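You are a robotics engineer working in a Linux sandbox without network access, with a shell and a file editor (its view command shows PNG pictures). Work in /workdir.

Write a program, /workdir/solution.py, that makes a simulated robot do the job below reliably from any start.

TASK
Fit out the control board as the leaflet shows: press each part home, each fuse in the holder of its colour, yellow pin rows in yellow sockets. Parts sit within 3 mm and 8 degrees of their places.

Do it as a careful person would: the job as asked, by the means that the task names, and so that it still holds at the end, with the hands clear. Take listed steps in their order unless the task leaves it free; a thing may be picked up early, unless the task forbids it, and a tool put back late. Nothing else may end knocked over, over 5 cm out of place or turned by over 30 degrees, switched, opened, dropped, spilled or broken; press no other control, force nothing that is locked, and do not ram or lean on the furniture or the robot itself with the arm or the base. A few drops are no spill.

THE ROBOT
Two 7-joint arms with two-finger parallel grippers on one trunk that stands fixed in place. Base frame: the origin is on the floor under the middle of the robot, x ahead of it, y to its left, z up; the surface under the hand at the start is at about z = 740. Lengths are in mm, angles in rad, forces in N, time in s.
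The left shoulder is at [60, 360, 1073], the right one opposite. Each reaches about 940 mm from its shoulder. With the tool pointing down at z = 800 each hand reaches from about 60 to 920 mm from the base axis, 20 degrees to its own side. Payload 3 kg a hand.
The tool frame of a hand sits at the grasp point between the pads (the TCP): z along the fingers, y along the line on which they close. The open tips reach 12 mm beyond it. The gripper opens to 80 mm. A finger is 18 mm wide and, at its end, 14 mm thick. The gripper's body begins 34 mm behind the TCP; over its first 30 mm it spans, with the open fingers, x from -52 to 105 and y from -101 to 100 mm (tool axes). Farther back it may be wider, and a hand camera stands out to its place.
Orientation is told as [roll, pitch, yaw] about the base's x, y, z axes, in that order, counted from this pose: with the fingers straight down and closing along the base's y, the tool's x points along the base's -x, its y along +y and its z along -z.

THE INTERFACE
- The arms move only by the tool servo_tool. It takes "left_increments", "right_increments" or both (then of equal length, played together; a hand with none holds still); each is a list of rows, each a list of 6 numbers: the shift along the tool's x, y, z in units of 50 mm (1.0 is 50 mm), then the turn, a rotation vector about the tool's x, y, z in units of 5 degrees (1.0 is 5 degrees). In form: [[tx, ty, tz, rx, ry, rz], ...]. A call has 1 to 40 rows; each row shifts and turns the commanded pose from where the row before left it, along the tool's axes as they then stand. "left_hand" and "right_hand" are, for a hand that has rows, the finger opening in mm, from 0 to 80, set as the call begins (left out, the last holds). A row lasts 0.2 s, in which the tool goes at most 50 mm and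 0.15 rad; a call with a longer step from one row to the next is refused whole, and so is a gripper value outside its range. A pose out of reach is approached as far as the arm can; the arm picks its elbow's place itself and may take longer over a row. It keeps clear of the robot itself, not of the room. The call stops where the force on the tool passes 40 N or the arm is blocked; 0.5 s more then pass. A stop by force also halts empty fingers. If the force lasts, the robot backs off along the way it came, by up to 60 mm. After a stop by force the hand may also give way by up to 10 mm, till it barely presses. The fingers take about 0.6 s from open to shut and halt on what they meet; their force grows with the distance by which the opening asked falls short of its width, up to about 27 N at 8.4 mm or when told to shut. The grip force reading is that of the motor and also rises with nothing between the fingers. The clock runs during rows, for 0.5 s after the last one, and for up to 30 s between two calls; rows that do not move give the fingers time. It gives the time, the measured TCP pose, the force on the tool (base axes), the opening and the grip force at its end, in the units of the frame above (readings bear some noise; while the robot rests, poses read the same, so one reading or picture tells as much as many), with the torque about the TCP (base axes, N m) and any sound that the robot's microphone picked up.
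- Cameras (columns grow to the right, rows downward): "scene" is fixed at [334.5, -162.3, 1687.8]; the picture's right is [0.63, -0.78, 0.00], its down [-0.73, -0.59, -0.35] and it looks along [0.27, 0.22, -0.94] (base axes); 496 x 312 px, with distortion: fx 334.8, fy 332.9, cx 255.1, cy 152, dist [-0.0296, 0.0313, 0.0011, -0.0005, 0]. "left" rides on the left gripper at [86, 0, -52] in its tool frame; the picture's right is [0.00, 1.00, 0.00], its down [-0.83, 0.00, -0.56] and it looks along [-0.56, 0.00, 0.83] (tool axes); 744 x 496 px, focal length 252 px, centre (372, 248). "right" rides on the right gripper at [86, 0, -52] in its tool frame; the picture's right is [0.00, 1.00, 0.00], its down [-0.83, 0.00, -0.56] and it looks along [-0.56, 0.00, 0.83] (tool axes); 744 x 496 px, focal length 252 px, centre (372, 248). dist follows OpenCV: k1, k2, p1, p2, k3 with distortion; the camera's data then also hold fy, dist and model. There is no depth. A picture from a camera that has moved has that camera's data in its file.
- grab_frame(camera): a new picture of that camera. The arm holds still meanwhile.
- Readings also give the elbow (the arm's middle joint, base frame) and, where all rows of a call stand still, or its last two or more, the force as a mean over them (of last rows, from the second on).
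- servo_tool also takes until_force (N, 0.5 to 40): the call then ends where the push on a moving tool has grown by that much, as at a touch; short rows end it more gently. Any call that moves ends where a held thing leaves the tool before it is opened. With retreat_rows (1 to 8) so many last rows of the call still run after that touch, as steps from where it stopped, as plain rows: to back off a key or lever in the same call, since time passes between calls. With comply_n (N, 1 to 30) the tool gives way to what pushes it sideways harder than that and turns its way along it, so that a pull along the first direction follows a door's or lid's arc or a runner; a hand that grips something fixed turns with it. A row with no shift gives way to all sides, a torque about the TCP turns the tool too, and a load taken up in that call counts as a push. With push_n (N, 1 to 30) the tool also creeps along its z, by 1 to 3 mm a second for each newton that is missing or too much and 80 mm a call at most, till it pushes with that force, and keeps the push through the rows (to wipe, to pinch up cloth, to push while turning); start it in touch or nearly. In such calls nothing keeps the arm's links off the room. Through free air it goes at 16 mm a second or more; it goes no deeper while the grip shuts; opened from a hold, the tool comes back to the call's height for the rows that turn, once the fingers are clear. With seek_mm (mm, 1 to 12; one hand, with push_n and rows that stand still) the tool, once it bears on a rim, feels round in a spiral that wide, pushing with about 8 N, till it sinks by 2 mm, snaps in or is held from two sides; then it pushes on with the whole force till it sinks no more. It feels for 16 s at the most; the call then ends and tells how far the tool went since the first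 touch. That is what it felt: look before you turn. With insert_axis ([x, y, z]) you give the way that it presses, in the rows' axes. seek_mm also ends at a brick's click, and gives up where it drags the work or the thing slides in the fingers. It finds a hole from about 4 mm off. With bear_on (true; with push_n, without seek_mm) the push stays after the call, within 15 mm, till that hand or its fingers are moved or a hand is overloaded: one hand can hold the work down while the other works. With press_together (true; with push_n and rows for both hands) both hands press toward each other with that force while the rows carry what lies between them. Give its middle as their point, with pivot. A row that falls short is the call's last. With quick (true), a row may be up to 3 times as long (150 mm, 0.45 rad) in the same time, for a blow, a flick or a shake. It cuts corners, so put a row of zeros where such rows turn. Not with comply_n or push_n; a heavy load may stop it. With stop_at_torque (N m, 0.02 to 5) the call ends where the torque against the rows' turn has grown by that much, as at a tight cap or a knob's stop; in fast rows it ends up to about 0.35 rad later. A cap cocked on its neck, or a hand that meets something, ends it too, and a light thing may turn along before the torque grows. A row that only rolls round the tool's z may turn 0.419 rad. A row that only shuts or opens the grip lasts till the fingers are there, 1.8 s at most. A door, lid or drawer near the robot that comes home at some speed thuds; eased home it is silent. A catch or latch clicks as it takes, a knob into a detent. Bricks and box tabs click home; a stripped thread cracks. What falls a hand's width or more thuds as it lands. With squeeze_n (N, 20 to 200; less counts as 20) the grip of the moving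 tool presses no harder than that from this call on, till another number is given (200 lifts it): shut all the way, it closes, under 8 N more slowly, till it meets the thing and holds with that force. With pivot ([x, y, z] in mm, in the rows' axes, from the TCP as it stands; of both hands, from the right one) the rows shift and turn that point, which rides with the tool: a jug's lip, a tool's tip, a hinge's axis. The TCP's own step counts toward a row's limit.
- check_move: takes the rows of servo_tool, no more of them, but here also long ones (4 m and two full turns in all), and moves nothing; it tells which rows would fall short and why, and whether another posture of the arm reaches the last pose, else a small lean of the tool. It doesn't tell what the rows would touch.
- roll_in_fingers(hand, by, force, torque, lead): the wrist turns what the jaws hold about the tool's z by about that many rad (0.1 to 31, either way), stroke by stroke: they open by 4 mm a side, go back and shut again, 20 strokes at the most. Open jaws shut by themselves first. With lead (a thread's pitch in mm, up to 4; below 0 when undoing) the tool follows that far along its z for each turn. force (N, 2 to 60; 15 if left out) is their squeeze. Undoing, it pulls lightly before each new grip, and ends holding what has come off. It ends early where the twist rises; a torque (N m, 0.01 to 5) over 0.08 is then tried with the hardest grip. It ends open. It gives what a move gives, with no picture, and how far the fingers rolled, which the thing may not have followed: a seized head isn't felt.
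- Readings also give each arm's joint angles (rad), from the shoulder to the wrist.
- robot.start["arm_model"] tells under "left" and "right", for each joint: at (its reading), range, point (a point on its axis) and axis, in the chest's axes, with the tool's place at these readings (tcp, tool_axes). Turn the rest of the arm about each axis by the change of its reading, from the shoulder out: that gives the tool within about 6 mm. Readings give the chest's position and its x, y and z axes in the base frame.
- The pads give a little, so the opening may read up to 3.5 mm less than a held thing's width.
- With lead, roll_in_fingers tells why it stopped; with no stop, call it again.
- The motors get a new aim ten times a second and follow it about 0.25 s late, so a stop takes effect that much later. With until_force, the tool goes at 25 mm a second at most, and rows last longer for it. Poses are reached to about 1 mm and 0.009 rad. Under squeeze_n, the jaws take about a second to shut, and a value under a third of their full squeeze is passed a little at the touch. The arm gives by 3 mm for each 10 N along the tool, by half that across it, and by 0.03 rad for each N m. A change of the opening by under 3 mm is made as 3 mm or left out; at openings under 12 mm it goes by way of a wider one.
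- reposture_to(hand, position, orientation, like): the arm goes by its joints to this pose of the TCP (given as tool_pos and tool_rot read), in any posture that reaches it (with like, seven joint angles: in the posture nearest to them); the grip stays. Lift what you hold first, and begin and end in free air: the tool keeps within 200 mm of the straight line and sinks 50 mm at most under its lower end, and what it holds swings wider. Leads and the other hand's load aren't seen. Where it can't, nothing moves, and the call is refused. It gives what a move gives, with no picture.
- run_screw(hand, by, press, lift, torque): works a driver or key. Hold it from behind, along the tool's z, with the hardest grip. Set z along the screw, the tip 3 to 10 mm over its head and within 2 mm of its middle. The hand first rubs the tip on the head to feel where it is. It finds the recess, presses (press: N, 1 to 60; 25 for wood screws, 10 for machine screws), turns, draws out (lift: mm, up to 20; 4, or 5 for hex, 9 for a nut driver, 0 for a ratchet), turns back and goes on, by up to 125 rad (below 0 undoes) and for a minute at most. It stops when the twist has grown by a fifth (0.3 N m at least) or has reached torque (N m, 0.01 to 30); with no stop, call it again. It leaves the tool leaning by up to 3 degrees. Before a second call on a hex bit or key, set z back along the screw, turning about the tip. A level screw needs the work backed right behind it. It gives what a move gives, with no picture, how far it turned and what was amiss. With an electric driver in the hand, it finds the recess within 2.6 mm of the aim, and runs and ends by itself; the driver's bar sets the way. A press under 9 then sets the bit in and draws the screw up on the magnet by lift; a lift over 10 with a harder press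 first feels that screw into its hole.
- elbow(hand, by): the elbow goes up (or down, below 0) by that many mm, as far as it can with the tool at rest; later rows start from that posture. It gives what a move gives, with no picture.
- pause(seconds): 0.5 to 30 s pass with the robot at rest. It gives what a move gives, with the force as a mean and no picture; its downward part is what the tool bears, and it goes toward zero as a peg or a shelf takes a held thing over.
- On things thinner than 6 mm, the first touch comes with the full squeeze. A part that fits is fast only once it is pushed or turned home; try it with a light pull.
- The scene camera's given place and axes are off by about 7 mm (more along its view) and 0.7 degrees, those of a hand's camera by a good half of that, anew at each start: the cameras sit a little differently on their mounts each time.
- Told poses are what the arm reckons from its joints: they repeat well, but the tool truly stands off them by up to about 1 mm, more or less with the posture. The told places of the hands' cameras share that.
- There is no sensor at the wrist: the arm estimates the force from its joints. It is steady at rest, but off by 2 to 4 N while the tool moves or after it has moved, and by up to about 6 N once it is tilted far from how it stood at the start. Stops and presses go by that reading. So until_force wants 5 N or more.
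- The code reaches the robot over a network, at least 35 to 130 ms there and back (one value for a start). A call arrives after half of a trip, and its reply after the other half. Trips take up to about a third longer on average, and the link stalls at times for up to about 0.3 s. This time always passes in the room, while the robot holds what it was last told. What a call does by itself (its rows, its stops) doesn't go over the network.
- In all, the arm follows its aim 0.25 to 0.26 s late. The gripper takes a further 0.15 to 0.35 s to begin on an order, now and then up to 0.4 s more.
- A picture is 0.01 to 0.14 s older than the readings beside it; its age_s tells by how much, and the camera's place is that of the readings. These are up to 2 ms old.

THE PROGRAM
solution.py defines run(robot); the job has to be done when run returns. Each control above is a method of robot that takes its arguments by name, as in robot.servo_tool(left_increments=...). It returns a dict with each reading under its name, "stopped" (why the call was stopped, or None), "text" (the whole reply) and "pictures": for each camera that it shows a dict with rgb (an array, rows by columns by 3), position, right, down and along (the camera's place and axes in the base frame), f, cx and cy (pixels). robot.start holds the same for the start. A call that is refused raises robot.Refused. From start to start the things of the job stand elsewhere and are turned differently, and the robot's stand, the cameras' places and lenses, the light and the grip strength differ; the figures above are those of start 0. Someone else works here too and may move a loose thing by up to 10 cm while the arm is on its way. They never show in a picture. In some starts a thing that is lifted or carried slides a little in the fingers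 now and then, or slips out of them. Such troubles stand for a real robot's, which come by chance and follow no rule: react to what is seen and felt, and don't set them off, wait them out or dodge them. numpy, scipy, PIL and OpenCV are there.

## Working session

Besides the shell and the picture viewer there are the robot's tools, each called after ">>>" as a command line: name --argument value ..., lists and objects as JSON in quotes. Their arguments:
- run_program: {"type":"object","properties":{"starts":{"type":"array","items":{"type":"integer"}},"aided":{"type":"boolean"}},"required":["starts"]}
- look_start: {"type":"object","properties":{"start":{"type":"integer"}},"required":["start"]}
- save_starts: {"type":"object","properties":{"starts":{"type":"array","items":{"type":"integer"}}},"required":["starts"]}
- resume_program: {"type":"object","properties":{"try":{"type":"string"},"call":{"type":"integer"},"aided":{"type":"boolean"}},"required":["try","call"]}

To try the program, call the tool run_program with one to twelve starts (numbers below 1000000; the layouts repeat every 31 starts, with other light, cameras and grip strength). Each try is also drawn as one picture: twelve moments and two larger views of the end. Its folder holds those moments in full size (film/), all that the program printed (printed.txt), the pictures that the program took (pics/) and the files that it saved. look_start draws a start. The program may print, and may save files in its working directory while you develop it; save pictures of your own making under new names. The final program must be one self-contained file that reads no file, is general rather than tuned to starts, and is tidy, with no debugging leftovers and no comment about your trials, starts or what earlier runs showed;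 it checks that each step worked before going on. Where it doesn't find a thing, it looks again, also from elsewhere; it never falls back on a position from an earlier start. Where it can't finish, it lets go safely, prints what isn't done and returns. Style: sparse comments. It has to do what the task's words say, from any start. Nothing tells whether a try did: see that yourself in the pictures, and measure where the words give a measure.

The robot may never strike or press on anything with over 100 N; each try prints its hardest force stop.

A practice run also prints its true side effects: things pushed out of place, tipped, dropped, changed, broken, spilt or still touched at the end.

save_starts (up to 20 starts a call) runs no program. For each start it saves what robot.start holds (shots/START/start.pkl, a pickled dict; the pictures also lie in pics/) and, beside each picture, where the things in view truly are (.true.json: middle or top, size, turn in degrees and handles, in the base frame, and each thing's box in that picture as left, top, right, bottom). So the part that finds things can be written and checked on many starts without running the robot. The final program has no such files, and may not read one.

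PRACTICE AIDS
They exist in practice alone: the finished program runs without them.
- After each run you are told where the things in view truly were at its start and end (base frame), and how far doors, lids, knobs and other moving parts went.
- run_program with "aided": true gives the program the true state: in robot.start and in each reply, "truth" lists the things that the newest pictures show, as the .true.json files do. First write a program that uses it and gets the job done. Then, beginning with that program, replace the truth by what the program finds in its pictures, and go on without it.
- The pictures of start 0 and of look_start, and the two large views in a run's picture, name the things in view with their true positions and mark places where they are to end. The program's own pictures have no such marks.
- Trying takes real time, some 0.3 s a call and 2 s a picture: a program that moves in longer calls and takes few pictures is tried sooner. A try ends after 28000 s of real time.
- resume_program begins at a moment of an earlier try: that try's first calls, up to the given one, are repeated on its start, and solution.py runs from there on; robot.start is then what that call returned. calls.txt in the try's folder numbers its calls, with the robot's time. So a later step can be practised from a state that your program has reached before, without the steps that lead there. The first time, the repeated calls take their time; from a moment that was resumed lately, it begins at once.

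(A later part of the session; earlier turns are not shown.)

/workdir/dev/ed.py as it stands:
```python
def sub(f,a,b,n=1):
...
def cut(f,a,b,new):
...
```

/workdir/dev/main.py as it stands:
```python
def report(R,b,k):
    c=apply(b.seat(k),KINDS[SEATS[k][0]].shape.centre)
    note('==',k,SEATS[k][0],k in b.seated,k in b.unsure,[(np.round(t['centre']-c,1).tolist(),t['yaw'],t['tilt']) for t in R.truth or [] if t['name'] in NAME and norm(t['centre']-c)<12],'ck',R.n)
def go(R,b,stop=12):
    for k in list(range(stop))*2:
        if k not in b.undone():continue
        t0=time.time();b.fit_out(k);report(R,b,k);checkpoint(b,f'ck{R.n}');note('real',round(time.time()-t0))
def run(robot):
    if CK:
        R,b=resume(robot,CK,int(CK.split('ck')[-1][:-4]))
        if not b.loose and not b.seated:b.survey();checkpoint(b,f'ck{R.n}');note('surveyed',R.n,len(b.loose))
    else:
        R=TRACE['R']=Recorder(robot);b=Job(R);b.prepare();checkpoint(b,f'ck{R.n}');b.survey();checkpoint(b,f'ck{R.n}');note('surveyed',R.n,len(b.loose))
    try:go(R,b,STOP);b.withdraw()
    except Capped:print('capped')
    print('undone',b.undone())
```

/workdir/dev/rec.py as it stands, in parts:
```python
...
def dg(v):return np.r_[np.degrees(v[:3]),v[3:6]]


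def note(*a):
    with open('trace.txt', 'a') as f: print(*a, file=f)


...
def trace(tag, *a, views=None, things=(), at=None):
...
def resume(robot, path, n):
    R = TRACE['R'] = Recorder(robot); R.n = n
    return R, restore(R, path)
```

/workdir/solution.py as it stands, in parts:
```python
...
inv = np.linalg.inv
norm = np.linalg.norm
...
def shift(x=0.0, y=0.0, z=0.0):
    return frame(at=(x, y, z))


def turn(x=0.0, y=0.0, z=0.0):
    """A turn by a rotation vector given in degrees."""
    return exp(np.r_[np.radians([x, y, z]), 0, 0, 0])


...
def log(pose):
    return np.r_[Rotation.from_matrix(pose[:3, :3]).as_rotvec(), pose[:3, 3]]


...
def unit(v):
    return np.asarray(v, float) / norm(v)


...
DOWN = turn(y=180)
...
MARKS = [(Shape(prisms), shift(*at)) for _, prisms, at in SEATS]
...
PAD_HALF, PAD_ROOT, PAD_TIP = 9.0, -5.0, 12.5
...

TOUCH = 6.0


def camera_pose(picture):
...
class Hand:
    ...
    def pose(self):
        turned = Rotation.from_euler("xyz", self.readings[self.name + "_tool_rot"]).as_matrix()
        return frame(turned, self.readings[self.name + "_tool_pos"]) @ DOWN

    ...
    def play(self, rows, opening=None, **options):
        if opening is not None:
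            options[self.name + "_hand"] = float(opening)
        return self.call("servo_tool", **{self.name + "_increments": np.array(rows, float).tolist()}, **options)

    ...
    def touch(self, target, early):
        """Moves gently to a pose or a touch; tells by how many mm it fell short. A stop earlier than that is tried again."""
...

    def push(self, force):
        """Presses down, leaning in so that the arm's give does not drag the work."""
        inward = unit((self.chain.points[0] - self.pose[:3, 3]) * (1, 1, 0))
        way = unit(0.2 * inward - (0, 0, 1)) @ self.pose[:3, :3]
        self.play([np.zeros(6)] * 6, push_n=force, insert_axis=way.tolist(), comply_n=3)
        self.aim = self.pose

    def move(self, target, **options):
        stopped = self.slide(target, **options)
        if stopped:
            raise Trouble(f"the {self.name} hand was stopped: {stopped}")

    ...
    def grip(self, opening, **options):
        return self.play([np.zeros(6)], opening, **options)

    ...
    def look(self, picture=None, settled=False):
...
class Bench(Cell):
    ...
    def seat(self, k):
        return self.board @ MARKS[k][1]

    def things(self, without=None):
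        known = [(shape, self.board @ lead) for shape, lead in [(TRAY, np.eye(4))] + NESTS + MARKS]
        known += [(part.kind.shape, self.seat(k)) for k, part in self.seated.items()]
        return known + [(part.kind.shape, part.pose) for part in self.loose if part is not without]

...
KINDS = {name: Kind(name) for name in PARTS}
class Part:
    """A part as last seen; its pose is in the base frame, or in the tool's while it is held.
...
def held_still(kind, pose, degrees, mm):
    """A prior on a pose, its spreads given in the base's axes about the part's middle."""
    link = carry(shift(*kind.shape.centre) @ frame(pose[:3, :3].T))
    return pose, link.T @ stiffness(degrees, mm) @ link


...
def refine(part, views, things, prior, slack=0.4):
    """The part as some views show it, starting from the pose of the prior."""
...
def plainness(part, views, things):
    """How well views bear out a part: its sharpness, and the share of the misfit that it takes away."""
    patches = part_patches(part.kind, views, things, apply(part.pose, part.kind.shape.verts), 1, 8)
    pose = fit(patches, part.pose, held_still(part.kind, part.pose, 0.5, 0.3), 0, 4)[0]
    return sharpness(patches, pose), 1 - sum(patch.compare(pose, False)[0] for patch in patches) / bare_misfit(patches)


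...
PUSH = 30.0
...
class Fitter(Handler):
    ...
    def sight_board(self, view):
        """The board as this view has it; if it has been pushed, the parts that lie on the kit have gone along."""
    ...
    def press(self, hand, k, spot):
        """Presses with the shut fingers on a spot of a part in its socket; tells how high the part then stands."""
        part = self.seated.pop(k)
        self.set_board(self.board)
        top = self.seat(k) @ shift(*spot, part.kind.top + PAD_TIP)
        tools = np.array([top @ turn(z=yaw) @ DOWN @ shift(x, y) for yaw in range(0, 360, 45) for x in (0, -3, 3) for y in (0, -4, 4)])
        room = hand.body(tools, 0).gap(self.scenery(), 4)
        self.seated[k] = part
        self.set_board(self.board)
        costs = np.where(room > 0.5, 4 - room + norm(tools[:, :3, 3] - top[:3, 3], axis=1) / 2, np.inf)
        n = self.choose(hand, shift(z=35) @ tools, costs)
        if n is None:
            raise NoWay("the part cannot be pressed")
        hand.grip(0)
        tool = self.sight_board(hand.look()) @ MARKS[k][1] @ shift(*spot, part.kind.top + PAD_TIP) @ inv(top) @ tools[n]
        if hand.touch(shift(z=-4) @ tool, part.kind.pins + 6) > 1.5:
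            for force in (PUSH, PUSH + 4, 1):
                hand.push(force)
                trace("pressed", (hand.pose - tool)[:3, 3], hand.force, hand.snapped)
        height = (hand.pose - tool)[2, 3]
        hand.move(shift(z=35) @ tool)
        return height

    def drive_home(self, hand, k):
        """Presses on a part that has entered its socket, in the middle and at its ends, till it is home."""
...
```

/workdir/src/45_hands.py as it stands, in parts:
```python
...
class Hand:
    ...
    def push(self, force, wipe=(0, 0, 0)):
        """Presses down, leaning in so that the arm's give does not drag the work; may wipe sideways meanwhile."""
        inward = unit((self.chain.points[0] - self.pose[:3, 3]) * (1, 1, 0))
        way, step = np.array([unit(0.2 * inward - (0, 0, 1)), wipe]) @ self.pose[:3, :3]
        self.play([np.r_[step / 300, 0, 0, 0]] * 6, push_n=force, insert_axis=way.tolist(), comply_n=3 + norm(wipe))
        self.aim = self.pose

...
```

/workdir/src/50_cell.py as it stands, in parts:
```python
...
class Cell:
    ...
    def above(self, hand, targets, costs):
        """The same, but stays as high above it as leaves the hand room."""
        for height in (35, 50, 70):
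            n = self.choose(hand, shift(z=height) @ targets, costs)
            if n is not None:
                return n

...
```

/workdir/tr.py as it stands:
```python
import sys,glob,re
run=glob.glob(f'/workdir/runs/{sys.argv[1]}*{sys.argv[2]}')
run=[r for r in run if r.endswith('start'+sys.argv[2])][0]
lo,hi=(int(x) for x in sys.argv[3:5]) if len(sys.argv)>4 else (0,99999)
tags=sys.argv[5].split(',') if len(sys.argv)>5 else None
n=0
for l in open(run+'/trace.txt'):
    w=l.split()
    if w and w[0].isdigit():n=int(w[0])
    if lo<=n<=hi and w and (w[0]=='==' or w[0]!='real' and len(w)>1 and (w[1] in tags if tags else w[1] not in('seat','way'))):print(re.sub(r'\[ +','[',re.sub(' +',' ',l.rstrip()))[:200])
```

```bash
cd /workdir; sed -n 8,62p src/75_routes.py; cat tilts.py; cat dev/common.py; ls runs | tail -15; cat runs/035_start11/trace.txt | tail -40 | cut -c1-220
```

```text
class Planner(Finder):
    """Chooses grasps, and places for the hands to meet."""

    def within_reach(self, hand, grasps, obstacles):
        if not len(grasps):
            return grasps
        first, number = grasps.bearings()
        return grasps.dearer(self.postures(hand, grasps.pose[first], obstacles)[1][number])

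    def at_seat(self, hand, grasps, k, both_ways=False):
        """Those of some grasps, in the part's frame, with which a hand can put the part into a seat."""
        obstacles, found = self.scenery(), grasps[:0]
        for twin in KINDS[SEATS[k][0]].twins:
            seat = self.seat(k) @ twin
            roomy = with_room(grasps.moved(seat), obstacles, both_ways)
            aside = ((roomy.pose[:, :3, 3] - seat[:3, 3] - (0, 0, 6)) * roomy.pose[:, :3, 0]).sum(1)
            rocking = ROCKING.get(SEATS[k][0], 0) * abs(roomy.pose[:, :3, 1] @ seat[:3, 0])
            roomy = roomy.dearer(22 * (1 + roomy.pose[:, 2, 2]) + 0.05 * aside ** 2 + rocking)
            found += self.within_reach(hand, roomy, obstacles).moved(inv(seat))
        return found

    def lifts(self, part, grasps):
        """For each hand, those of some grasps by which it can lift a loose part; ones like those tried are dearer."""
        obstacles = self.scenery(part)
        grasps = with_room(grasps, obstacles)
        for tool in self.tried:
            near = norm(grasps.pose[:, :3, 3] - tool[:3, 3], axis=1) < 25
            grasps = grasps.dearer(near * (1 + 4 * (abs(grasps.pose[:, :3, 1] @ tool[:3, 1]) > 0.9)
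                                           + 4 * (grasps.pose[:, :3, 2] @ tool[:3, 2] > 0.99)))
        picks = [(hand, self.within_reach(hand, grasps, obstacles).moved(inv(part.pose))) for hand in self.hands]
        return [(hand, some) for hand, some in picks if len(some)]

    def routes(self, part, k, ends):
        """Ways to pick a part up, as (cost, hand, grasp, whether that leads on to seat k or only does for carrying)."""
        ways = []
        for hand, picks in self.lifts(part, part.kind.grasps.moved(part.pose)):
            ways.append((picks.cost.min() + DETOUR, hand, picks[picks.cost.argmin()], False))
            if part.kind.name == SEATS[k][0]:
                direct = self.at_seat(hand, picks, k)
                if len(direct):
                    same = abs(picks.pose - direct.pose[direct.cost.argmin()]).max((1, 2)).argmin()
                    ways.append((direct.cost.min(), hand, picks[same], True))
                ways += [(cost + HANDOVER, hand, picks[i], True) for cost, i, _ in couples(picks, ends[hand.other], 2)]
        if all(way[0] > DETOUR + 8 for way in ways):
            ways += [(picks.cost.min() + DETOUR + 4, hand, picks[picks.cost.argmin()], False)
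                     for hand, picks in self.lifts(part, rough_grasps(part.kind, part.pose))]
        return ways

    def stages(self, sides, heights):
        """Spots over the table before the kit board."""
        return [(self.board[0, 3] - x, y, TABLE + z) for x, y, z in product((105, 140, 175, 215), sides, heights)]

    def pairings(self, hand, tools, others, cost):
        """The best few of many pairs of poses that the two arms can take at once, each as its number and two postures."""
import glob,re,sys,numpy as np
for d in sorted(glob.glob(f'runs/{sys.argv[1]}_start*')):
    L=open(d+'/trace.txt').read().splitlines();ev=[]
    for l in L:
        w=l.split()
        if len(w)>1 and w[1]=='check':ev.append('ck'+re.sub(' +',' ',re.findall(r'\[.*?\]',l)[2]))
        if len(w)>1 and w[1]=='push':v=[np.array(x[1:-1].split(),float) for x in re.findall(r'\[.*?\]',l)];ev.append(f"t{v[1][2]:.1f}>{v[2][2]:.1f}{w[-2][0]} w{w[-1]}")
        if len(w)>1 and w[1]=='pressed':ev.append('P'+w[-1][0])
        if l.startswith('=='):
            m=re.search(r'\], (\S+), (\d+)\)',l)
            if ev and (m and int(m[2])>2 or len(ev)>2 or w[2] in('radio','display')):print(d[5:],w[2],m and m[2],'|',' '.join(ev)[:150])
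            ev=[]
import pickle,time,sys,glob,os,re
from multiprocessing import Pool
for _f in sorted(glob.glob('/workdir/src/*.py')):exec(compile(open(_f).read(),_f,'exec'))
np.set_printoptions(precision=2,suppress=True,linewidth=170)
def dg(v):return np.r_[np.degrees(v[:3]),v[3:6]]
def show(ps,pose,sc=3):
    out=[]
    for p in ps:
        if p.empty:continue
        p.compare(pose)
        if p.area<3:continue
        im=p.image;m=p.miss.reshape(im.shape)
        out.append(cv2.resize(np.clip(np.vstack([im,im-m,128+2*m]),0,255).astype('u1')[...,::-1],None,fx=sc,fy=sc,interpolation=cv2.INTER_CUBIC))
    return hcat(out)
def hcat(out):
    h=max(o.shape[0] for o in out)
    return np.hstack([np.pad(o,((0,h-len(o)),(0,2),(0,0))) for o in out])
def vcat(out):
    h=max(o.shape[1] for o in out)
    return np.vstack([np.pad(o,((0,2),(0,h-o.shape[1]),(0,0))) for o in out])
NAME={'stepper driver':'driver','radio module':'radio','display module':'display','red blade fuse':'red fuse','blue blade fuse':'blue fuse','heater relay':'relay','terminal plug':'plug'}
MODELS='/workdir/src/15_models.py'
def literals(text,a,b):
    i,j=text.index(a),text.index(b)
    return [m for m in re.finditer(r'(?<![\w.])\d+\.\d+',text) if i<=m.start()<j and m.group() not in('2.54','6.35','8.89','16.51')]
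def tune(a,b,cost,refit,rounds=5,h=.3,skip=()):
    """tunes the float literals of the models file between the texts a and b"""
    global _one
    text=open(MODELS).read();ms=[m for k,m in enumerate(literals(text,a,b)) if k not in skip];x=np.array([float(m.group()) for m in ms]);x0=x.copy()
    def made(x):
        t=text
        for m,v in list(zip(ms,x))[::-1]:t=t[:m.start()]+(repr(round(float(v),2)) if v>=0 else '(%r)'%round(float(v),2))+t[m.end():]
        return t
    def _one(k):
        c=[]
        for e in(-h,h):
            y=x.copy();y[k]+=e;exec(made(y),globals());c.append(cost())
        cur=c[0]+c[1]-2*c0
        return np.clip((c[0]-c[1])/2/cur*h,-.6,.6) if cur>0 else .4*np.sign(c[0]-c[1])*(abs(c[0]-c[1])>1e-3*c0)
    for it in range(rounds):
        exec(made(x),globals());refit();c0=cost();print(round(c0),end=' ',flush=True)
        with Pool(2) as pool:x=x+.7*np.array(pool.map(_one,range(len(x))))
    exec(made(x),globals());refit();open(MODELS,'w').write(made(x));print(round(cost()),[(a,round(float(b),2)) for a,b in zip(x0.tolist(),x) if abs(a-b)>.08])
exec(open('/workdir/dev/rec.py').read())
import json
def ck(run,name):
    class R:start={}
    return restore(R,f'/workdir/runs/{run}/{name}.pkl')
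def shot(run,n,b,width):
    f=glob.glob(f'/workdir/runs/{run}/pics/{n:03d}_*.png')[0];d=json.load(open(f[:-3]+'json'));h=b.hands['right' in f]
    d['rgb']=cv2.imread(f)[...,::-1];h.readings[h.name+'_gripper_width']=width
    return h.look(d)
def load_v(f):
    d=pickle.load(open(f,'rb'));vs=[]
    for v in d['views']:
        w=View(v['im'].astype('f4'),v['pose'],v['f'],(372,248),v['blur']);w.tool,w.width=v['tool'],v['width']
        w.things=[(s,w.tool@l) for s,l in fingers(w.width)];vs.append(w)
    if len(vs)>1:vs[1].things+=vs[0].things
    return vs,KINDS[d['kind'][0]],d['poses'][0],d['truth'],d['args']
def run_views(run,b,lo=0,hi=99999):
    """{call: View} of a run's pictures, with the mounts of checkpoint b"""
    fs=sorted(glob.glob(f'/workdir/runs/{run}/pics/*.png'),key=lambda f:int(f.split('/')[-1].split('_')[0]))[3:]
    rd={};out={};k=0
    for l in open(f'/workdir/runs/{run}/log.txt'):
        m=re.match(r'(\w+_(tool_pos|tool_rot|gripper_width)): (.*)',l)
        if m:rd[m[1]]=eval(m[3])
        m=re.match(r"## (\d+) grab_frame \{'camera': '(\w+)'",l)
        if m:
            f=fs[k];k+=1;n=int(m[1]);assert m[2] in f
            if lo<=n<=hi and m[2]!='scene':
                h=b.hands[m[2]=='right'];d=json.load(open(f[:-3]+'json'));d['rgb']=cv2.imread(f)[...,::-1]
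                old=dict(h.readings);h.readings.update(rd);out[n]=h.look(d);h.readings.update(old)
    return out
def cks(run):
    return sorted(int(f.split('/ck')[-1][:-4]) for f in glob.glob(f'/workdir/runs/{run}/ck*.pkl'))
032_start5
032_start6
032_start7
033_start2
034_start10
035_start0
035_start1
035_start11
035_start17
035_start2
035_start3
035_start4
035_start6
035_start8
035_start9
915 down [-0.36  0.01  0.11 -0.32 -0.69  2.4 ] 2.5 [ 2.1 -0.5  1.8]
916 grip 14.2 14.78
923 gauge left [-0.78  0.09  0.49] [-0.59  3.36 -0.21] 0.29 913.21 | true [-0.4 -0.1 -0.5] -1.8
930 spot [-0.42 -0.22 -0.33] grasp [-0.   -0.05 22.24] [ 0. -0. -1.] 11.5 5.0 6.61 | true [-0.7  0.1 -0.4] 0.3
933 taken [-0.01  0.07  0.15 -0.22 -0.01  0.2 ] 10.8 [ 1.  -0.1 -1.5] [ 3.7 -0.5 -2.9]
944 gauge right [-0.14  0.24 -0.02] [-0.88  0.95 -1.19] 1.12 1000.0 | true [ 0.  -0.3  0.3] 0.6
950 check [ 0.02  0.05 -0.06] [-0.11  1.42  0.  ] -1.0 [ 0.23 -0.1  22.02] | true [ 0.1 -0.6 -0.1] -0.3
950 board [ 0.4  -0.16 -0.1  -0.27 -0.44  0.65] [0.95]
950 seat
958 push (0, 0) [ 0.2  -0.47 10.88] [-0.02 -0.    6.88] [ 0.8  -0.18 -1.21] [ 1.8  1.6 25.2] True 10.8
== 10 plug True False [([-0.3, -0.3, 0.4], -92.0, 1)] ck 960
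real 104
961 route 11 plug 13.63 right [ 708. -263.  760.] 88.05 True
965 hover [ 0.47 -0.41  0.03] 1.69 True | true [ 0.2 -0.   0. ] 2.0
967 down [ 0.11  0.03  0.05 -0.01  0.43  2.4 ] 2.5 [-1.7  2.   1.3]
968 grip 14.2 14.78
977 gauge right [-0.17 -0.11  0.33] [ 0.53  2.67 -1.7 ] 0.18 862.19 | true [0.2 0.4 0. ] -2.6
986 spot [-0.59 -0.18 -0.08] grasp [-0.   -0.05 23.24] [ 0.  0. -1.] 11.5 5.0 7.07 | true [-0.5  0.4 -0. ] 0.4
989 taken [-0.26  0.   -0.06 -0.23 -0.26 -0.03] 10.7 [ 2.7  1.  -3.5] [ 0.7  1.8 -2.5]
998 gauge left [ 0.54  0.39 -0.51] [-0.13 -0.96 -2.63] 0.81 1000.0 | true [ 0.4 -0.1 -0. ] -0.2
1004 check [-0.4  -0.02 -0.43] [-0.21  0.11 -0.07] -1.0 [ 1.09 -0.43 22.75] | true [ 0.3 -1.  -0.2] 0.8
1004 board [-0.04  0.26  0.05 -0.49 -0.18  0.86] [0.47]
1004 seat
1008 push (0, 0) [ 0.15 -0.19 10.84] [0.17 0.31 5.74] [-0.52  0.23 -2.36] [ 3.9 -3.9 23.2] True 10.8
== 11 plug True False [([-1.1, -0.4, 0.4], -92.0, 2)] ck 1010
real 108
1011 TROUBLE the part cannot be pressed
1011 TROUBLE the part cannot be pressed
1011 TROUBLE the part cannot be pressed
1011 TROUBLE the part cannot be pressed
1011 TROUBLE the part cannot be pressed
1011 TROUBLE the part cannot be pressed
1011 TROUBLE the part cannot be pressed
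1011 TROUBLE the part cannot be pressed
1011 TROUBLE the part cannot be pressed
1011 TROUBLE the part cannot be pressed
1011 TROUBLE the part cannot be pressed
1011 TROUBLE the part cannot be pressed
== 4 radio True True [([-1.3, 0.1, 3.2], -91.0, 17)] ck 1011
real 2
```

```bash
cd /workdir; python3 tilts.py 035 | cut -c1-220; python3 tr.py 035 11 540 690 | cut -c1-200 | tail -50; ls runs/035_start11/ck*
```

```text
035_start0 radio 0 | ck[-1.32 0.21 14.33] t6.3>-1.9T w24.8
035_start0 relay 1 | ck[ 0.17 -1.35 28.71] t9.3>-8.0F w22.7 ck[ 0.04 -1.8 28.77] t5.4>0.2T w22.4
035_start0 display 8 | ck[-0.59 -8.66 13.09] t5.5>-0.7T w35.9
035_start1 radio 3 | ck[-0.21 -3.14 19.27] t4.5>-1.5T w12.0
035_start1 blue 1 | ck[ 8.51 -0.08 23.82] ck[ 8.44 -0.27 23.66] t6.2>0.7F w4.2 ck[ 6.78 -0.75 21.96] ck[ 0.53 0.76 23.91] t5.2>-5.0T w4.2
035_start1 display 1 | ck[-2.55 2.38 14.79] t4.8>-0.7T w23.4
035_start11 radio 16 | ck[-0.2 -1.56 18.66] t4.6>1.1F w11.7 PF PF PF PF PF PF PF PF PF PF
035_start11 display 0 | ck[-0.41 0.06 19.23] t3.6>-3.3T w26.7
035_start17 driver 0 | ck[ 1.1 -0.1 18.86] t0.1>-0.9F w13.2 ck[-2.66 -0.08 20.57] ck[-2.66 -0.21 24.87] t5.1>-0.3T w12.7
035_start17 radio 1 | ck[ 5.04 -0.01 13.59] t5.7>-0.2T w24.8
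035_start17 display 2 | ck[-3.34 0.28 11.04] t4.8>0.2T w25.1
035_start2 radio 2 | ck[-0.23 -2.82 18.04] t4.7>-1.4T w12.0
035_start2 blue 4 | ck[ 3.68 -0.13 23.75] t5.2>-3.8T w4.3
035_start2 display 2 | ck[-0.55 -0.29 19.54] t5.4>-1.2T w20.9
035_start2 plug 3 | ck[-0.59 -0.29 22.17] t6.6>-0.9T w11.0
035_start2 plug 3 | ck[ 0.05 -0.34 23.13] t6.7>-1.6T w11.0
035_start3 radio 0 | ck[-0.68 -0.46 14.25] t5.4>-1.7T w24.8
035_start3 display 0 | ck[ 0.25 3.22 14.19] t5.0>-0.9T w36.2
035_start4 radio 0 | ck[-0.03 -1.56 14.11] t4.7>-0.9T w19.8
035_start6 radio 5 | ck[ 0.42 -0.25 14.68] ck[ 3.7 -2.97 19.36] t4.2>-0.7T w14.8
035_start6 display 1 | ck[ 4.59 -0.11 20.87] ck[ 5.27 -0.14 21.88] t4.9>-0.5F w20.6 PT PF PF PF PF PF PF PF PF PF
035_start6 plug 0 | ck[ 0.39 -0.27 22.91] t9.1>4.5F w10.8 ck[ 0.82 -0.52 22.68] t6.2>5.9F w10.8 t6.8>5.8F w10.8 t5.1>-0.5T w10.8
035_start6 plug 0 | ck[ 0.51 -0.41 20.85] t6.5>3.1F w10.8 PT
035_start6 display 1 | PF PF PF PF PF PF PF PF PF PF PF PF
035_start6 plug 2 | PF PF PF PF PF PF PF PF PF PF PF PF
035_start8 radio 0 | ck[-0.57 0.47 14.84] t6.6>-0.5T w24.7
035_start8 red 2 | ck[ 0.35 -0.45 21.17] ck[ 0.93 -0.39 20.95] ck[ 0.44 -0.37 20.86] ck[-1.35 -0.47 22.43] t5.8>-1.1T w3.8
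035_start8 display 2 | ck[ 0.25 -0.84 19.46] t4.6>-1.0T w26.6
035_start9 radio 1 | ck[ 0.2 -1.16 18.64] t4.4>-0.8T w11.8
035_start9 display 0 | ck[-0.15 0.46 18.67] t5.2>-0.7T w26.9
035_start9 plug 0 | ck[-0.75 -0.35 20.68] t6.0>5.8F w10.9 t6.2>5.2F w10.9 ck[-1.35 -0.16 20.83] t5.3>-0.6T w10.9
551 inspect [640. 84. 760.] radio 0.93 1000.0 | true [-0.5 0.3 -0.3] 0.0
551 route 4 radio 8.63 right [640. 84. 761.] 0.0 True
556 hover [-0.12 -0.16 -0.21] 0.65 True | true [-0.3 0.4 0.4] -0.6
558 down [0.13 -0.17 -0.13 0.01 0.05 -0.68] 0.0 [-0.4 0. 0.5]
559 grip 11.7 13.14
569 gauge right [0.58 -0.03 -0.16] [-0.57 0.68 0.2 ] 0.66 1000.0 | true [-0.3 0.2 0.3] -0.8
577 check [-0.24 0.04 -0.22] [0.15 0.33 0.01] -1.0 [-0.2 -1.56 18.66] | true [0.3 -0.1 0.2] 0.4
577 board [0.33 -0.3 -0.19 0.78 -0.62 0.36] [0.66]
584 push (0, 0) [0.05 0.22 9.37] [-0.37 0.59 4.57] [-0.31 -1.23 1.14] [2.4 2.2 31.1] False 11.7
585 eased [0.32 -2.31 1.49] [1. 4.4 0.6]
588 risen 0.0 0.0 [0.46 -0.34 -0.41 0.79 -1.36 0.07]
591 risen 0.1 0.1 [0.44 -0.42 -0.4 0.86 -1.44 0.09]
594 risen 1.6 1.16 [1.08 -0.45 -0.79 1.2 -2.79 0.83]
597 risen 12.3 6.75 [0.34 -2.87 -0.54 1.03 -2.26 4.2 ]
604 board [0.29 -0.18 -0.48 1.34 -1.81 0.01] [0.63]
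606 pressed [0.99 0.46 3.83] [2. 1.1 28.5] False
606 TROUBLE the right arm refused: 34.0 is not a number from 1 to 30
611 board [0.23 -0.24 -0.1 0.36 -0.8 0.22] [0.66]
613 pressed [0.51 0.36 3.48] [1.4 1.1 28.9] False
613 TROUBLE the right arm refused: 34.0 is not a number from 1 to 30
618 board [0.32 -0.2 -0.12 0.04 -0.48 0.01] [0.64]
620 pressed [-0.06 0.54 3.9 ] [-0.2 1.1 29.7] False
620 TROUBLE the right arm refused: 34.0 is not a number from 1 to 30
625 board [0.34 -0.22 -0.18 -0.03 -0.39 0.17] [0.68]
627 pressed [0.4 -0.38 3.5 ] [2.2 2. 29.3] False
627 TROUBLE the right arm refused: 34.0 is not a number from 1 to 30
632 board [0.3 -0.32 -0.06 0.26 -0.45 0.07] [0.66]
634 pressed [0.4 0.52 3.61] [-1.2 -0.5 30.8] False
634 TROUBLE the right arm refused: 34.0 is not a number from 1 to 30
639 board [0.31 -0.19 -0.09 0.04 -0.49 0.1 ] [0.61]
641 pressed [0.33 0.16 3.62] [2.4 0.3 28.6] False
641 TROUBLE the right arm refused: 34.0 is not a number from 1 to 30
646 board [0.34 -0.19 -0.13 0.15 -0.4 0.05] [0.64]
648 pressed [0.26 0.32 3.65] [0.8 1.9 29.1] False
648 TROUBLE the right arm refused: 34.0 is not a number from 1 to 30
653 board [0.3 -0.2 -0.12 -0. -0.1 0.12] [0.65]
655 pressed [-0.31 -0.38 3.48] [-0.9 0.1 29.4] False
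655 TROUBLE the right arm refused: 34.0 is not a number from 1 to 30
660 board [0.31 -0.2 -0.08 -0.04 -0.25 0.19] [0.65]
662 pressed [0.08 -0.12 3.61] [0.1 0.6 29.1] False
662 TROUBLE the right arm refused: 34.0 is not a number from 1 to 30
667 board [0.26 -0.2 -0.06 0.06 0.1 0.37] [0.65]
669 pressed [-0.22 0.67 3.27] [-0.7 -0.3 30.4] False
669 TROUBLE the right arm refused: 34.0 is not a number from 1 to 30
== 4 radio True True [([0.2, 0.4, 3.2], -91.0, 16)] ck 669
670 route 5 red fuse 18.11 right [591. -171. 757.] 90.0 True
675 hover [0.5 0.25 -0.04] 1.71 True | true [1.2 -0.2 0.5] -3.0
677 down [0.12 0.14 0.11 0.12 -0.67 1.44] 2.5 [1. -0.4 4.4]
678 grip 17.2 18.47
686 gauge right [-0.53 0.13 0.37] [0.15 -2. 0.68] 0.34 936.61 | true [0.2 -0.3 1. ] 0.1
runs/035_start11/ck1010.pkl
runs/035_start11/ck1011.pkl
runs/035_start11/ck237.pkl
runs/035_start11/ck291.pkl
runs/035_start11/ck349.pkl
runs/035_start11/ck426.pkl
runs/035_start11/ck502.pkl
runs/035_start11/ck59.pkl
runs/035_start11/ck669.pkl
runs/035_start11/ck719.pkl
runs/035_start11/ck772.pkl
runs/035_start11/ck821.pkl
runs/035_start11/ck854.pkl
runs/035_start11/ck908.pkl
runs/035_start11/ck960.pkl
```

```bash
cd /workdir; cat > /tmp/e.py <<'EOF'
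exec(open('/workdir/dev/ed.py').read())
sub('45_hands','''        self.play([np.r_[step / 300, 0, 0, 0]] * 6, push_n=force, insert_axis=way.tolist(), comply_n=3 + norm(wipe))
''','''        self.play([np.r_[step / 300, 0, 0, 0]] * 6, push_n=min(force, 30), insert_axis=way.tolist(), comply_n=3 + norm(wipe))
        if force > 30:
            self.play([np.r_[way * (force - 30) * GIVE / 100, 0, 0, 0]] * 2)
''')
sub('45_hands','TOUCH = 6.0\n','TOUCH = 6.0\nGIVE = 0.3  # mm for each N along the tool\n')
sub('85_seating','''        if hand.touch(shift(z=-4) @ tool, part.kind.pins + 6) > 1.5:
            for force in (PUSH, PUSH + 4, 1):
                hand.push(force)
                trace("pressed", (hand.pose - tool)[:3, 3], hand.force, hand.snapped)
''','''        if hand.touch(shift(z=-4) @ tool, part.kind.pins + 6) > 1.5:
            wipe = self.board[:3, :2] @ spot * -0.35
            for force, way in ((PUSH, 0), (6, 1), (6, -1), (PUSH + 4, 0)):
                hand.push(force, way * wipe)
                trace("pressed", force, (hand.pose - tool)[:3, 3], hand.force, hand.snapped)
                if hand.snapped:
                    break
            hand.push(1)
''')
EOF
python3 /tmp/e.py; cat dev/ed.py; cat build.sh
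cat > dev/x1.py <<'EOF'
def run(robot):
    R,b=resume(robot,CK,int(CK.split('ck')[-1][:-4]))
    k=4;hand=b.hands[int(b.seat(k)[1,3]<0)];hand.snapped=False
    for spot in ((0,0),(0,7),(0,-7),(7,0),(-7,0)):
        try:h=b.press(hand,k,spot)
        except Trouble as e:note(e);continue
        v=hand.look();trace('after',spot,h,views=[v],things=[(KINDS['radio'].shape,b.seat(k))]);report(R,b,k)
        if hand.snapped:break
CK='/workdir/runs/035_start11/ck669.pkl'
EOF
./build.sh dev/rec.py dev/main.py dev/x1.py; python3 -m py_compile solution.py
```

```text
def sub(f,a,b,n=1):
    f='/workdir/src/'+f.replace('.py','')+'.py';t=open(f).read();assert t.count(a)>=1,(f,a);assert n==0 or t.count(a)==n,(f,a,t.count(a));open(f,'w').write(t.replace(a,b))
def cut(f,a,b,new):
    f='/workdir/src/'+f.replace('.py','')+'.py';t=open(f).read();i=t.index(a);j=t.index(b,i) if b else len(t);open(f,'w').write(t[:i]+new+t[j:])
#!/bin/sh
# build.sh [dev files...]: solution.py = src/*.py + the given files
cat src/*.py "$@" > solution.py
```

>>> resume_program --try "035_start11" --call 669 --aided true

```text
start 11: the program ran to its end; ended at 1364 s after 70 calls; force stops 0; side effects: none; picture: runs/036_start11/film.png
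truly, at the start (base frame, mm): stepper driver middle [697.0, 216.0, 761.0], turned 57.0 degrees; stepper driver middle [765.0, 135.0, 747.0], turned 14.0 degrees; stepper driver middle [747.0, 78.0, 747.0], turned -52.0 degrees; stepper driver middle [761.0, 13.0, 747.0], turned -43.0 degrees; radio module middle [642.0, 119.0, 761.0], turned 88.0 degrees; display module middle [623.0, 186.0, 762.0], turned 46.0 degrees; red blade fuse middle [595.0, -169.0, 756.0], turned 153.0 degrees; blue blade fuse middle [607.0, -306.0, 756.0], turned 92.0 degrees; heater relay middle [481.0, -150.0, 756.0], turned -81.0 degrees; terminal plug middle [521.0, 164.0, 760.0], turned -88.0 degrees; terminal plug middle [486.0, -333.0, 746.0], turned 93.0 degrees; terminal plug middle [713.0, -261.0, 760.0], turned 149.0 degrees; control board middle [605.0, -40.0, 765.0], turned -90.0 degrees; control kit board middle [605.0, -40.0, 753.0], turned -90.0 degrees; controller leaflet middle [873.0, 10.0, 873.0], turned -90.0 degrees; teal t-shirt middle [592.0, -533.0, 784.0], its own corners (two of the hem, then the upper outer ends) [[600.0, -627.0, 743.0], [573.0, -523.0, 742.0], [721.0, -614.0, 752.0], [533.0, -602.0, 741.0]], the middle of its top edge [625.0, -423.0, 745.0], 12% lying open
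truly, at the end (base frame, mm): stepper driver middle [635.0, 18.0, 779.0], turned -91.0 degrees; stepper driver middle [635.0, -11.0, 779.0], turned -90.0 degrees; stepper driver middle [634.0, -40.0, 780.0], turned -91.0 degrees; stepper driver middle [634.0, -69.0, 779.0], turned -90.0 degrees; radio module middle [631.0, -102.0, 778.0], turned -91.0 degrees; display module middle [622.0, 185.0, 762.0], turned 46.0 degrees; red blade fuse middle [592.0, -170.0, 756.0], turned 153.0 degrees; blue blade fuse middle [602.0, -308.0, 756.0], turned 91.0 degrees; terminal plug middle [521.0, 164.0, 760.0], turned -88.0 degrees; terminal plug middle [709.0, -263.0, 760.0], turned 149.0 degrees; control board middle [603.0, -42.0, 765.0], turned -91.0 degrees; control kit board middle [603.0, -41.0, 753.0], turned -91.0 degrees; controller leaflet middle [875.0, 11.0, 873.0], turned -90.0 degrees; teal t-shirt middle [592.0, -533.0, 784.0], its own corners (two of the hem, then the upper outer ends) [[600.0, -627.0, 743.0], [573.0, -523.0, 742.0], [721.0, -614.0, 752.0], [533.0, -602.0, 741.0]], the middle of its top edge [625.0, -423.0, 745.0], 12% lying open
```

```bash
cd /workdir; cat runs/036_start11/trace.txt | cut -c1-200; cat pics.py; python3 pics.py 036 11:0-9999:after
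```

```text
673 board [ 0.32 -0.19 -0.03  0.08 -0.11  0.18] [0.65]
675 pressed 30.0 [ 0.17 -0.2   3.53] [ 2.1  0.2 28.1] False
676 pressed 6 [-0.33 -0.5   4.03] [2.1 0.7 5.8] False
677 pressed 6 [-0.33 -0.5   4.03] [2.1 0.7 6. ] False
679 pressed 34.0 [-0.53 -0.6   3.33] [ 0.5 -0.8 32.4] False
683 after (0, 0) 4.93 | true [-3.   0.4  1.4] 16.0
== 4 radio True True [([-0.8, 0.4, 3.2], -91.0, 16)] ck 683
687 board [ 0.25 -0.28  0.01  0.   -0.1   0.09] [0.64]
689 pressed 30.0 [-0.07 -0.15  3.64] [ 1.2  1.6 29.1] False
690 pressed 6 [-2.97 -1.25  4.24] [2.6 0.8 5.5] False
691 pressed 6 [-3.07 -1.25  4.04] [-3.5 -1.3  7.4] False
693 pressed 34.0 [-3.37 -1.35  3.54] [-0.6  1.  32.8] False
697 after (0, 7) 4.24 | true [-3.   0.4  1.3] 16.0
== 4 radio True True [([-0.7, 0.4, 3.2], -91.0, 16)] ck 697
701 board [ 0.29 -0.21 -0.03  0.08 -0.25  0.2 ] [0.63]
703 pressed 30.0 [-0.23 -0.13  3.04] [ 0.7  0.9 29.6] False
704 pressed 6 [-0.53 -0.33  3.44] [-3.2  1.7  6.3] False
705 pressed 6 [-2.23 -1.33  3.14] [1.3 2.1 5.1] False
707 pressed 34.0 [-2.33 -1.33  2.54] [ 1.9  2.5 31.6] False
711 after (0, -7) 2.24 | true [-2.9  0.5  1.6] 16.0
== 4 radio True True [([-0.7, 0.5, 3.2], -91.0, 16)] ck 711
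715 board [ 0.31 -0.27 -0.    0.1  -0.29  0.27] [0.59]
717 pressed 30.0 [-0.07 -0.97  3.03] [ 2.9 -0.1 30.1] False
718 pressed 6 [-1.17 -0.87  3.73] [ 2.5 -2.1  6.2] False
719 pressed 6 [-2.37 -1.07  3.83] [1.6 1.3 6.2] False
721 pressed 34.0 [-2.67 -1.27  3.03] [ 0.7  1.8 31.2] False
725 after (7, 0) 3.73 | true [-2.8  0.5  1.6] 16.0
== 4 radio True True [([-0.6, 0.5, 3.2], -91.0, 16)] ck 725
729 board [ 0.31 -0.22 -0.05  0.16  0.09  0.19] [0.67]
731 pressed 30.0 [-0.02  0.37  3.22] [ 1.9  0.4 29.4] False
732 pressed 6 [-2.02 -1.93  4.02] [0.6 3.2 4.8] False
733 pressed 6 [-2.02 -1.93  3.82] [-0.8 -1.   7.7] False
735 pressed 34.0 [-2.02 -1.63  3.12] [ 1.6 -0.3 31.3] False
739 after (-7, 0) 4.32 | true [-2.9  0.5  1.6] 16.0
== 4 radio True True [([-0.6, 0.5, 3.2], -91.0, 16)] ck 739
import sys,glob,cv2,numpy as np
# pics.py RUN start:lo[-hi][:tags] ...
ims=[]
for a in sys.argv[2:]:
    s,r,*tags=a.split(':');lo,hi=(list(map(int,r.split('-')))*2)[:2] if '-' not in r else map(int,r.split('-'))
    for f in sorted(glob.glob(f'/workdir/runs/{sys.argv[1]}_start{s}/p[0-9]*.png')):
        n=f.split('/')[-1]
        if lo<=int(n[1:5])<=hi and (not tags or n[6:-4] in tags[0].split(',')):
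            im=cv2.imread(f);im=cv2.resize(im,None,fx=.8,fy=.8,interpolation=cv2.INTER_AREA);cv2.putText(im,s+':'+n[1:-4],(4,14),0,.5,(0,255,255),1);ims.append(im)
rows=[[]]
for im in ims:
    if sum(i.shape[1] for i in rows[-1])+im.shape[1]>1450:rows.append([])
    rows[-1].append(im)
rows=[np.hstack([np.pad(i,((0,max(len(j) for j in r)-len(i)),(0,0),(0,0))) for i in r]) for r in rows];w=max(r.shape[1] for r in rows)
cv2.imwrite('/workdir/v/a.png',np.vstack([np.pad(r,((0,2),(0,w-r.shape[1]),(0,0))) for r in rows]))
```

View /workdir/v/a.png

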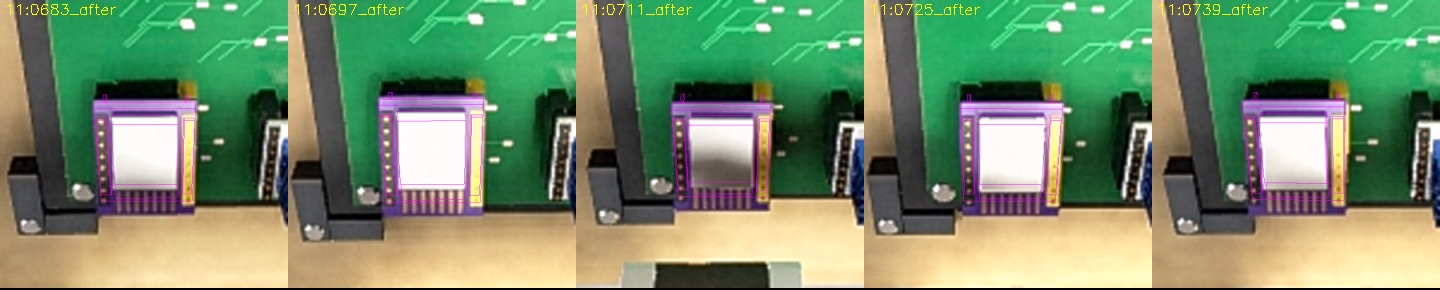

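```bash
cd /workdir; cat > dev/x1.py <<'EOF'
def run(robot):
    R,b=resume(robot,CK,int(CK.split('ck')[-1][:-4]))
    k=4;hand=b.hands[int(b.seat(k)[1,3]<0)];hand.snapped=False
    part=b.seated[k];kind=part.kind
    tool=b.seat(k)@shift(z=kind.top+PAD_TIP)@turn(z=90)@DOWN
    tools=np.array([b.seat(k)@shift(z=kind.top+PAD_TIP)@turn(z=y)@DOWN for y in (90,270)])
    n=b.above(hand,tools,0);tool=tools[n];hand.grip(0)
    v=hand.look();S=b.sight_board(v)@MARKS[k][1]
    for t in (-16,16):
        p=refine(Part(kind,S@shift(z=3)@turn(x=t)),[v],b.things()[:-1],held_still(kind,S@shift(z=3)@turn(x=t),10,2),0)
        note('fit',t,dg(log(inv(S)@p.pose)),plainness(p,[v],b.things()[:-1]))
    for f,d in ((12,-5),(12,5),(25,-6),(25,6)):
        hand.touch(shift(z=-4)@tool,12)
        hand.push(f);note('p',f,(hand.pose-tool)[:3,3],hand.force,hand.snapped)
        w=b.board[:3,1]*d@hand.pose[:3,:3]
        hand.play([np.r_[w/300,0,0,0]]*6,push_n=f)
        note('w',d,(hand.pose-tool)[:3,3],hand.force,hand.snapped)
        hand.push(30);note('p',(hand.pose-tool)[:3,3],hand.force,hand.snapped)
        hand.push(1);hand.move(shift(z=35)@tool)
        v=hand.look();b.sight_board(v);trace('after',views=[v],things=[(kind.shape,b.seat(k))]);report(R,b,k)
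        if hand.snapped:break
CK='/workdir/runs/035_start11/ck669.pkl'
EOF
./build.sh dev/rec.py dev/main.py dev/x1.py; python3 -m py_compile solution.py
```

```text
(no output)
```

>>> resume_program --try "035_start11" --call 669 --aided true

```text
start 11: the program ran to its end; ended at 1325 s after 36 calls; force stops 0; side effects: none; picture: runs/037_start11/film.png
truly, at the start (base frame, mm): stepper driver middle [697.0, 216.0, 761.0], turned 57.0 degrees; stepper driver middle [765.0, 135.0, 747.0], turned 14.0 degrees; stepper driver middle [747.0, 78.0, 747.0], turned -52.0 degrees; stepper driver middle [761.0, 13.0, 747.0], turned -43.0 degrees; radio module middle [642.0, 119.0, 761.0], turned 88.0 degrees; display module middle [623.0, 186.0, 762.0], turned 46.0 degrees; red blade fuse middle [595.0, -169.0, 756.0], turned 153.0 degrees; blue blade fuse middle [607.0, -306.0, 756.0], turned 92.0 degrees; heater relay middle [481.0, -150.0, 756.0], turned -81.0 degrees; terminal plug middle [521.0, 164.0, 760.0], turned -88.0 degrees; terminal plug middle [486.0, -333.0, 746.0], turned 93.0 degrees; terminal plug middle [713.0, -261.0, 760.0], turned 149.0 degrees; control board middle [605.0, -40.0, 765.0], turned -90.0 degrees; control kit board middle [605.0, -40.0, 753.0], turned -90.0 degrees; controller leaflet middle [873.0, 10.0, 873.0], turned -90.0 degrees; teal t-shirt middle [592.0, -533.0, 784.0], its own corners (two of the hem, then the upper outer ends) [[600.0, -627.0, 743.0], [573.0, -523.0, 742.0], [721.0, -614.0, 752.0], [533.0, -602.0, 741.0]], the middle of its top edge [625.0, -423.0, 745.0], 12% lying open
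truly, at the end (base frame, mm): stepper driver middle [633.0, 18.0, 779.0], turned -91.0 degrees; stepper driver middle [633.0, -11.0, 779.0], turned -91.0 degrees; stepper driver middle [632.0, -40.0, 780.0], turned -91.0 degrees; stepper driver middle [631.0, -69.0, 779.0], turned -90.0 degrees; radio module middle [629.0, -102.0, 778.0], turned -91.0 degrees; display module middle [621.0, 185.0, 762.0], turned 45.0 degrees; red blade fuse middle [588.0, -170.0, 756.0], turned 152.0 degrees; blue blade fuse middle [598.0, -308.0, 756.0], turned 91.0 degrees; terminal plug middle [520.0, 164.0, 760.0], turned -89.0 degrees; terminal plug middle [705.0, -264.0, 760.0], turned 149.0 degrees; control board middle [600.0, -42.0, 765.0], turned -91.0 degrees; control kit board middle [600.0, -42.0, 753.0], turned -91.0 degrees; controller leaflet middle [875.0, 11.0, 873.0], turned -90.0 degrees; teal t-shirt middle [592.0, -533.0, 784.0], its own corners (two of the hem, then the upper outer ends) [[600.0, -627.0, 743.0], [573.0, -523.0, 742.0], [721.0, -614.0, 752.0], [533.0, -602.0, 741.0]], the middle of its top edge [625.0, -423.0, 745.0], 12% lying open
```

```bash
cd /workdir; cat runs/037_start11/trace.txt | cut -c1-200
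```

```text
673 board [ 0.26 -0.23 -0.01  0.18 -0.09  0.26] [0.67]
fit -16 [-20.61   0.72   0.4   -0.15   0.66   0.61] (-0.024319892975523394, -0.316466066270515)
fit 16 [15.18 -1.9   0.22  0.15  0.82  1.3 ] (0.34065070515241125, 0.28505260562824963)
p 12 [-0.32  0.    4.28] [ 0.1  0.8 12. ] False
w -5 [-1.92 -0.2   4.38] [ 6.6  1.2 12.2] False
p [-2.12 -0.3   3.88] [ 2.3  1.6 31.1] False
681 board [ 0.29 -0.17 -0.02 -0.19 -0.21  0.05] [0.66]
681 after | true [-3.   0.4  1.4] 16.0
== 4 radio True True [([-0.7, 0.4, 3.2], -91.0, 16)] ck 681
p 12 [-0.52  0.    4.48] [ 0.1  0.4 11.7] False
w 5 [0.88 0.2  4.58] [-9.  -0.8 12.3] False
p [0.78 0.1  4.18] [ 0.9  1.3 29.3] False
689 board [ 0.32 -0.13  0.12  0.11  0.39  0.15] [0.66]
689 after | true [-2.4  0.4  2.1] 16.0
== 4 radio True True [([0.1, 0.4, 3.2], -91.0, 16)] ck 689
p 25 [ 0.18 -0.4   4.18] [ 0.9 -1.  25.1] False
w -6 [-3.42 -0.9   3.98] [ 5.2  0.4 27.2] False
p [-3.52 -0.9   3.88] [ 6.2  1.1 29.5] False
697 board [ 0.33 -0.2  -0.39  0.38 -2.56  0.13] [0.62]
697 after | true [-3.5  0.9  0.8] 16.0
== 4 radio True True [([-1.6, 0.9, 3.2], -91.0, 16)] ck 697
p 25 [-0.12 -0.2   4.08] [ 2.8  3.3 23.7] False
w 6 [ 0.08 -0.1   3.98] [-12.8   0.1  27.1] False
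p [-0.02 -0.2   3.98] [ 2.7  3.8 29.1] False
705 board [ 0.31 -0.19 -0.06  0.05 -0.73  0.11] [0.64]
705 after | true [-2.8  0.9  1.7] 16.0
== 4 radio True True [([-0.3, 0.9, 3.2], -91.0, 16)] ck 705
```

```bash
cd /workdir; cat > /tmp/e.py <<'EOF'
exec(open('/workdir/dev/ed.py').read())
cut('45_hands','    def push(self','    def move(self','''    def push(self, force):
        """Presses down, leaning in so that the arm's give does not drag the work."""
        inward = unit((self.chain.points[0] - self.pose[:3, 3]) * (1, 1, 0))
        way = unit(0.2 * inward - (0, 0, 1)) @ self.pose[:3, :3]
        self.play([np.zeros(6)] * 6, push_n=min(force, 30), insert_axis=way.tolist(), comply_n=3)
        if force > 30:
            self.play([np.r_[way * (force - 30) * GIVE / 100, 0, 0, 0]] * 2)
        self.aim = self.pose

''')
cut('85_seating','            wipe = self.board','        height = (hand.pose - tool)','''            for force in (PUSH, PUSH + 4):
                hand.push(force)
                trace("pressed", force, (hand.pose - tool)[:3, 3], hand.force, hand.snapped)
                if hand.snapped:
                    break
            hand.push(1)
''')
EOF
python3 /tmp/e.py; ls runs/035_start0/ck*|tr '\n' ' '; grep '^==' runs/035_start0/trace.txt; cat > dev/x1.py <<'EOF'
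def run(robot):
    R,b=resume(robot,CK,int(CK.split('ck')[-1][:-4]))
    k=8;hand=b.hands[int(b.seat(k)[1,3]<0)];hand.snapped=False
    part=b.seated[k];kind=part.kind
    for spot in ((0,0),(0,7),(0,-7)):
        try:h=b.press(hand,k,spot)
        except Trouble as e:note(e);continue
        v=hand.look();S=b.sight_board(v)@MARKS[k][1]
        p=refine(Part(kind,S),[v],b.things()[:-1],held_still(kind,S,6,1),0)
        note('fit',dg(log(inv(S)@p.pose)))
        trace('after',spot,h,views=[v],things=[(kind.shape,b.seat(k))]);report(R,b,k)
CK='/workdir/runs/035_start0/ck1249.pkl'
EOF
./build.sh dev/rec.py dev/main.py dev/x1.py; python3 -m py_compile solution.py
```

```text
runs/035_start0/ck1066.pkl runs/035_start0/ck1220.pkl runs/035_start0/ck1249.pkl runs/035_start0/ck1300.pkl runs/035_start0/ck1351.pkl runs/035_start0/ck1406.pkl runs/035_start0/ck207.pkl runs/035_start0/ck311.pkl runs/035_start0/ck362.pkl runs/035_start0/ck68.pkl runs/035_start0/ck822.pkl runs/035_start0/ck862.pkl runs/035_start0/ck913.pkl runs/035_start0/ck984.pkl == 0 driver True False [([0.9, 0.3, 1.3], -91.0, 0)] ck 311
== 1 driver True False [([0.7, -0.7, 1.3], -90.0, 1)] ck 362
== 2 driver False False [] ck 822
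== 3 driver True False [([-0.2, -0.7, 1.3], -90.0, 0)] ck 862
== 4 radio True False [([0.6, 1.1, 0.5], -91.0, 0)] ck 913
== 5 red fuse True False [([0.2, -0.7, 0.9], -90.0, 0)] ck 984
== 6 blue fuse False False [] ck 1066
== 7 relay True False [([-0.3, -0.0, 1.8], -90.0, 1)] ck 1220
== 8 display True False [([-1.7, 0.1, 0.8], -90.0, 8)] ck 1249
== 9 plug True False [([0.5, 0.2, 0.8], -91.0, 1)] ck 1300
== 10 plug True False [([0.3, 0.3, 0.8], -91.0, 0)] ck 1351
== 11 plug True False [([-1.0, 0.3, 0.8], -92.0, 0)] ck 1406
```

>>> resume_program --try "035_start0" --call 1249 --aided true

```text
start 0: the program ran to its end; ended at 2508 s after 37 calls; force stops 0; side effects: none; picture: runs/038_start0/film.png
truly, at the start (base frame, mm): stepper driver middle [733.0, 238.0, 750.0], turned 35.0 degrees; stepper driver middle [711.0, -18.0, 761.0], turned -130.0 degrees; stepper driver middle [741.0, 278.0, 747.0], turned 27.0 degrees; stepper driver middle [700.0, 106.0, 761.0], turned -142.0 degrees; radio module middle [683.0, 392.0, 747.0], turned -38.0 degrees; display module middle [646.0, 199.0, 762.0], turned 84.0 degrees; red blade fuse middle [724.0, -58.0, 742.0], turned 121.0 degrees; blue blade fuse middle [541.0, -142.0, 756.0], turned 109.0 degrees; heater relay middle [574.0, -187.0, 762.0], turned 134.0 degrees; terminal plug middle [658.0, -234.0, 746.0], turned 108.0 degrees; terminal plug middle [496.0, 189.0, 760.0], turned -176.0 degrees; terminal plug middle [510.0, -238.0, 746.0], turned 33.0 degrees; teal t-shirt middle [592.0, -433.0, 784.0], its own corners (two of the hem, then the upper outer ends) [[601.0, -527.0, 743.0], [573.0, -423.0, 742.0], [721.0, -514.0, 752.0], [533.0, -502.0, 741.0]], the middle of its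 top edge [625.0, -323.0, 745.0], 12% lying open; control board middle [605.0, 60.0, 765.0], turned -90.0 degrees; control kit board middle [605.0, 60.0, 753.0], turned -90.0 degrees
truly, at the end (base frame, mm): stepper driver middle [636.0, 33.0, 780.0], turned -90.0 degrees; stepper driver middle [637.0, 120.0, 780.0], turned -91.0 degrees; stepper driver middle [637.0, 91.0, 780.0], turned -91.0 degrees; stepper driver middle [626.0, 78.0, 782.0], turned -143.0 degrees; radio module middle [635.0, 0.0, 775.0], turned -91.0 degrees; display module middle [583.0, 6.0, 776.0], turned -90.0 degrees; red blade fuse middle [602.0, 81.0, 779.0], turned -90.0 degrees; blue blade fuse middle [541.0, -142.0, 756.0], turned 109.0 degrees; heater relay middle [602.0, 118.0, 785.0], turned -90.0 degrees; terminal plug middle [658.0, -234.0, 746.0], turned 108.0 degrees; terminal plug middle [510.0, -238.0, 746.0], turned 33.0 degrees; control board middle [605.0, 60.0, 765.0], turned -90.0 degrees; control kit board middle [605.0, 60.0, 753.0], turned -90.0 degrees; teal t-shirt middle [592.0, -433.0, 784.0], its own corners (two of the hem, then the upper outer ends) [[601.0, -527.0, 743.0], [573.0, -423.0, 742.0], [721.0, -514.0, 752.0], [533.0, -502.0, 741.0]], the middle of its top edge [625.0, -323.0, 745.0], 12% lying open; controller leaflet middle [891.0, 83.0, 873.0], turned -90.0 degrees
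```

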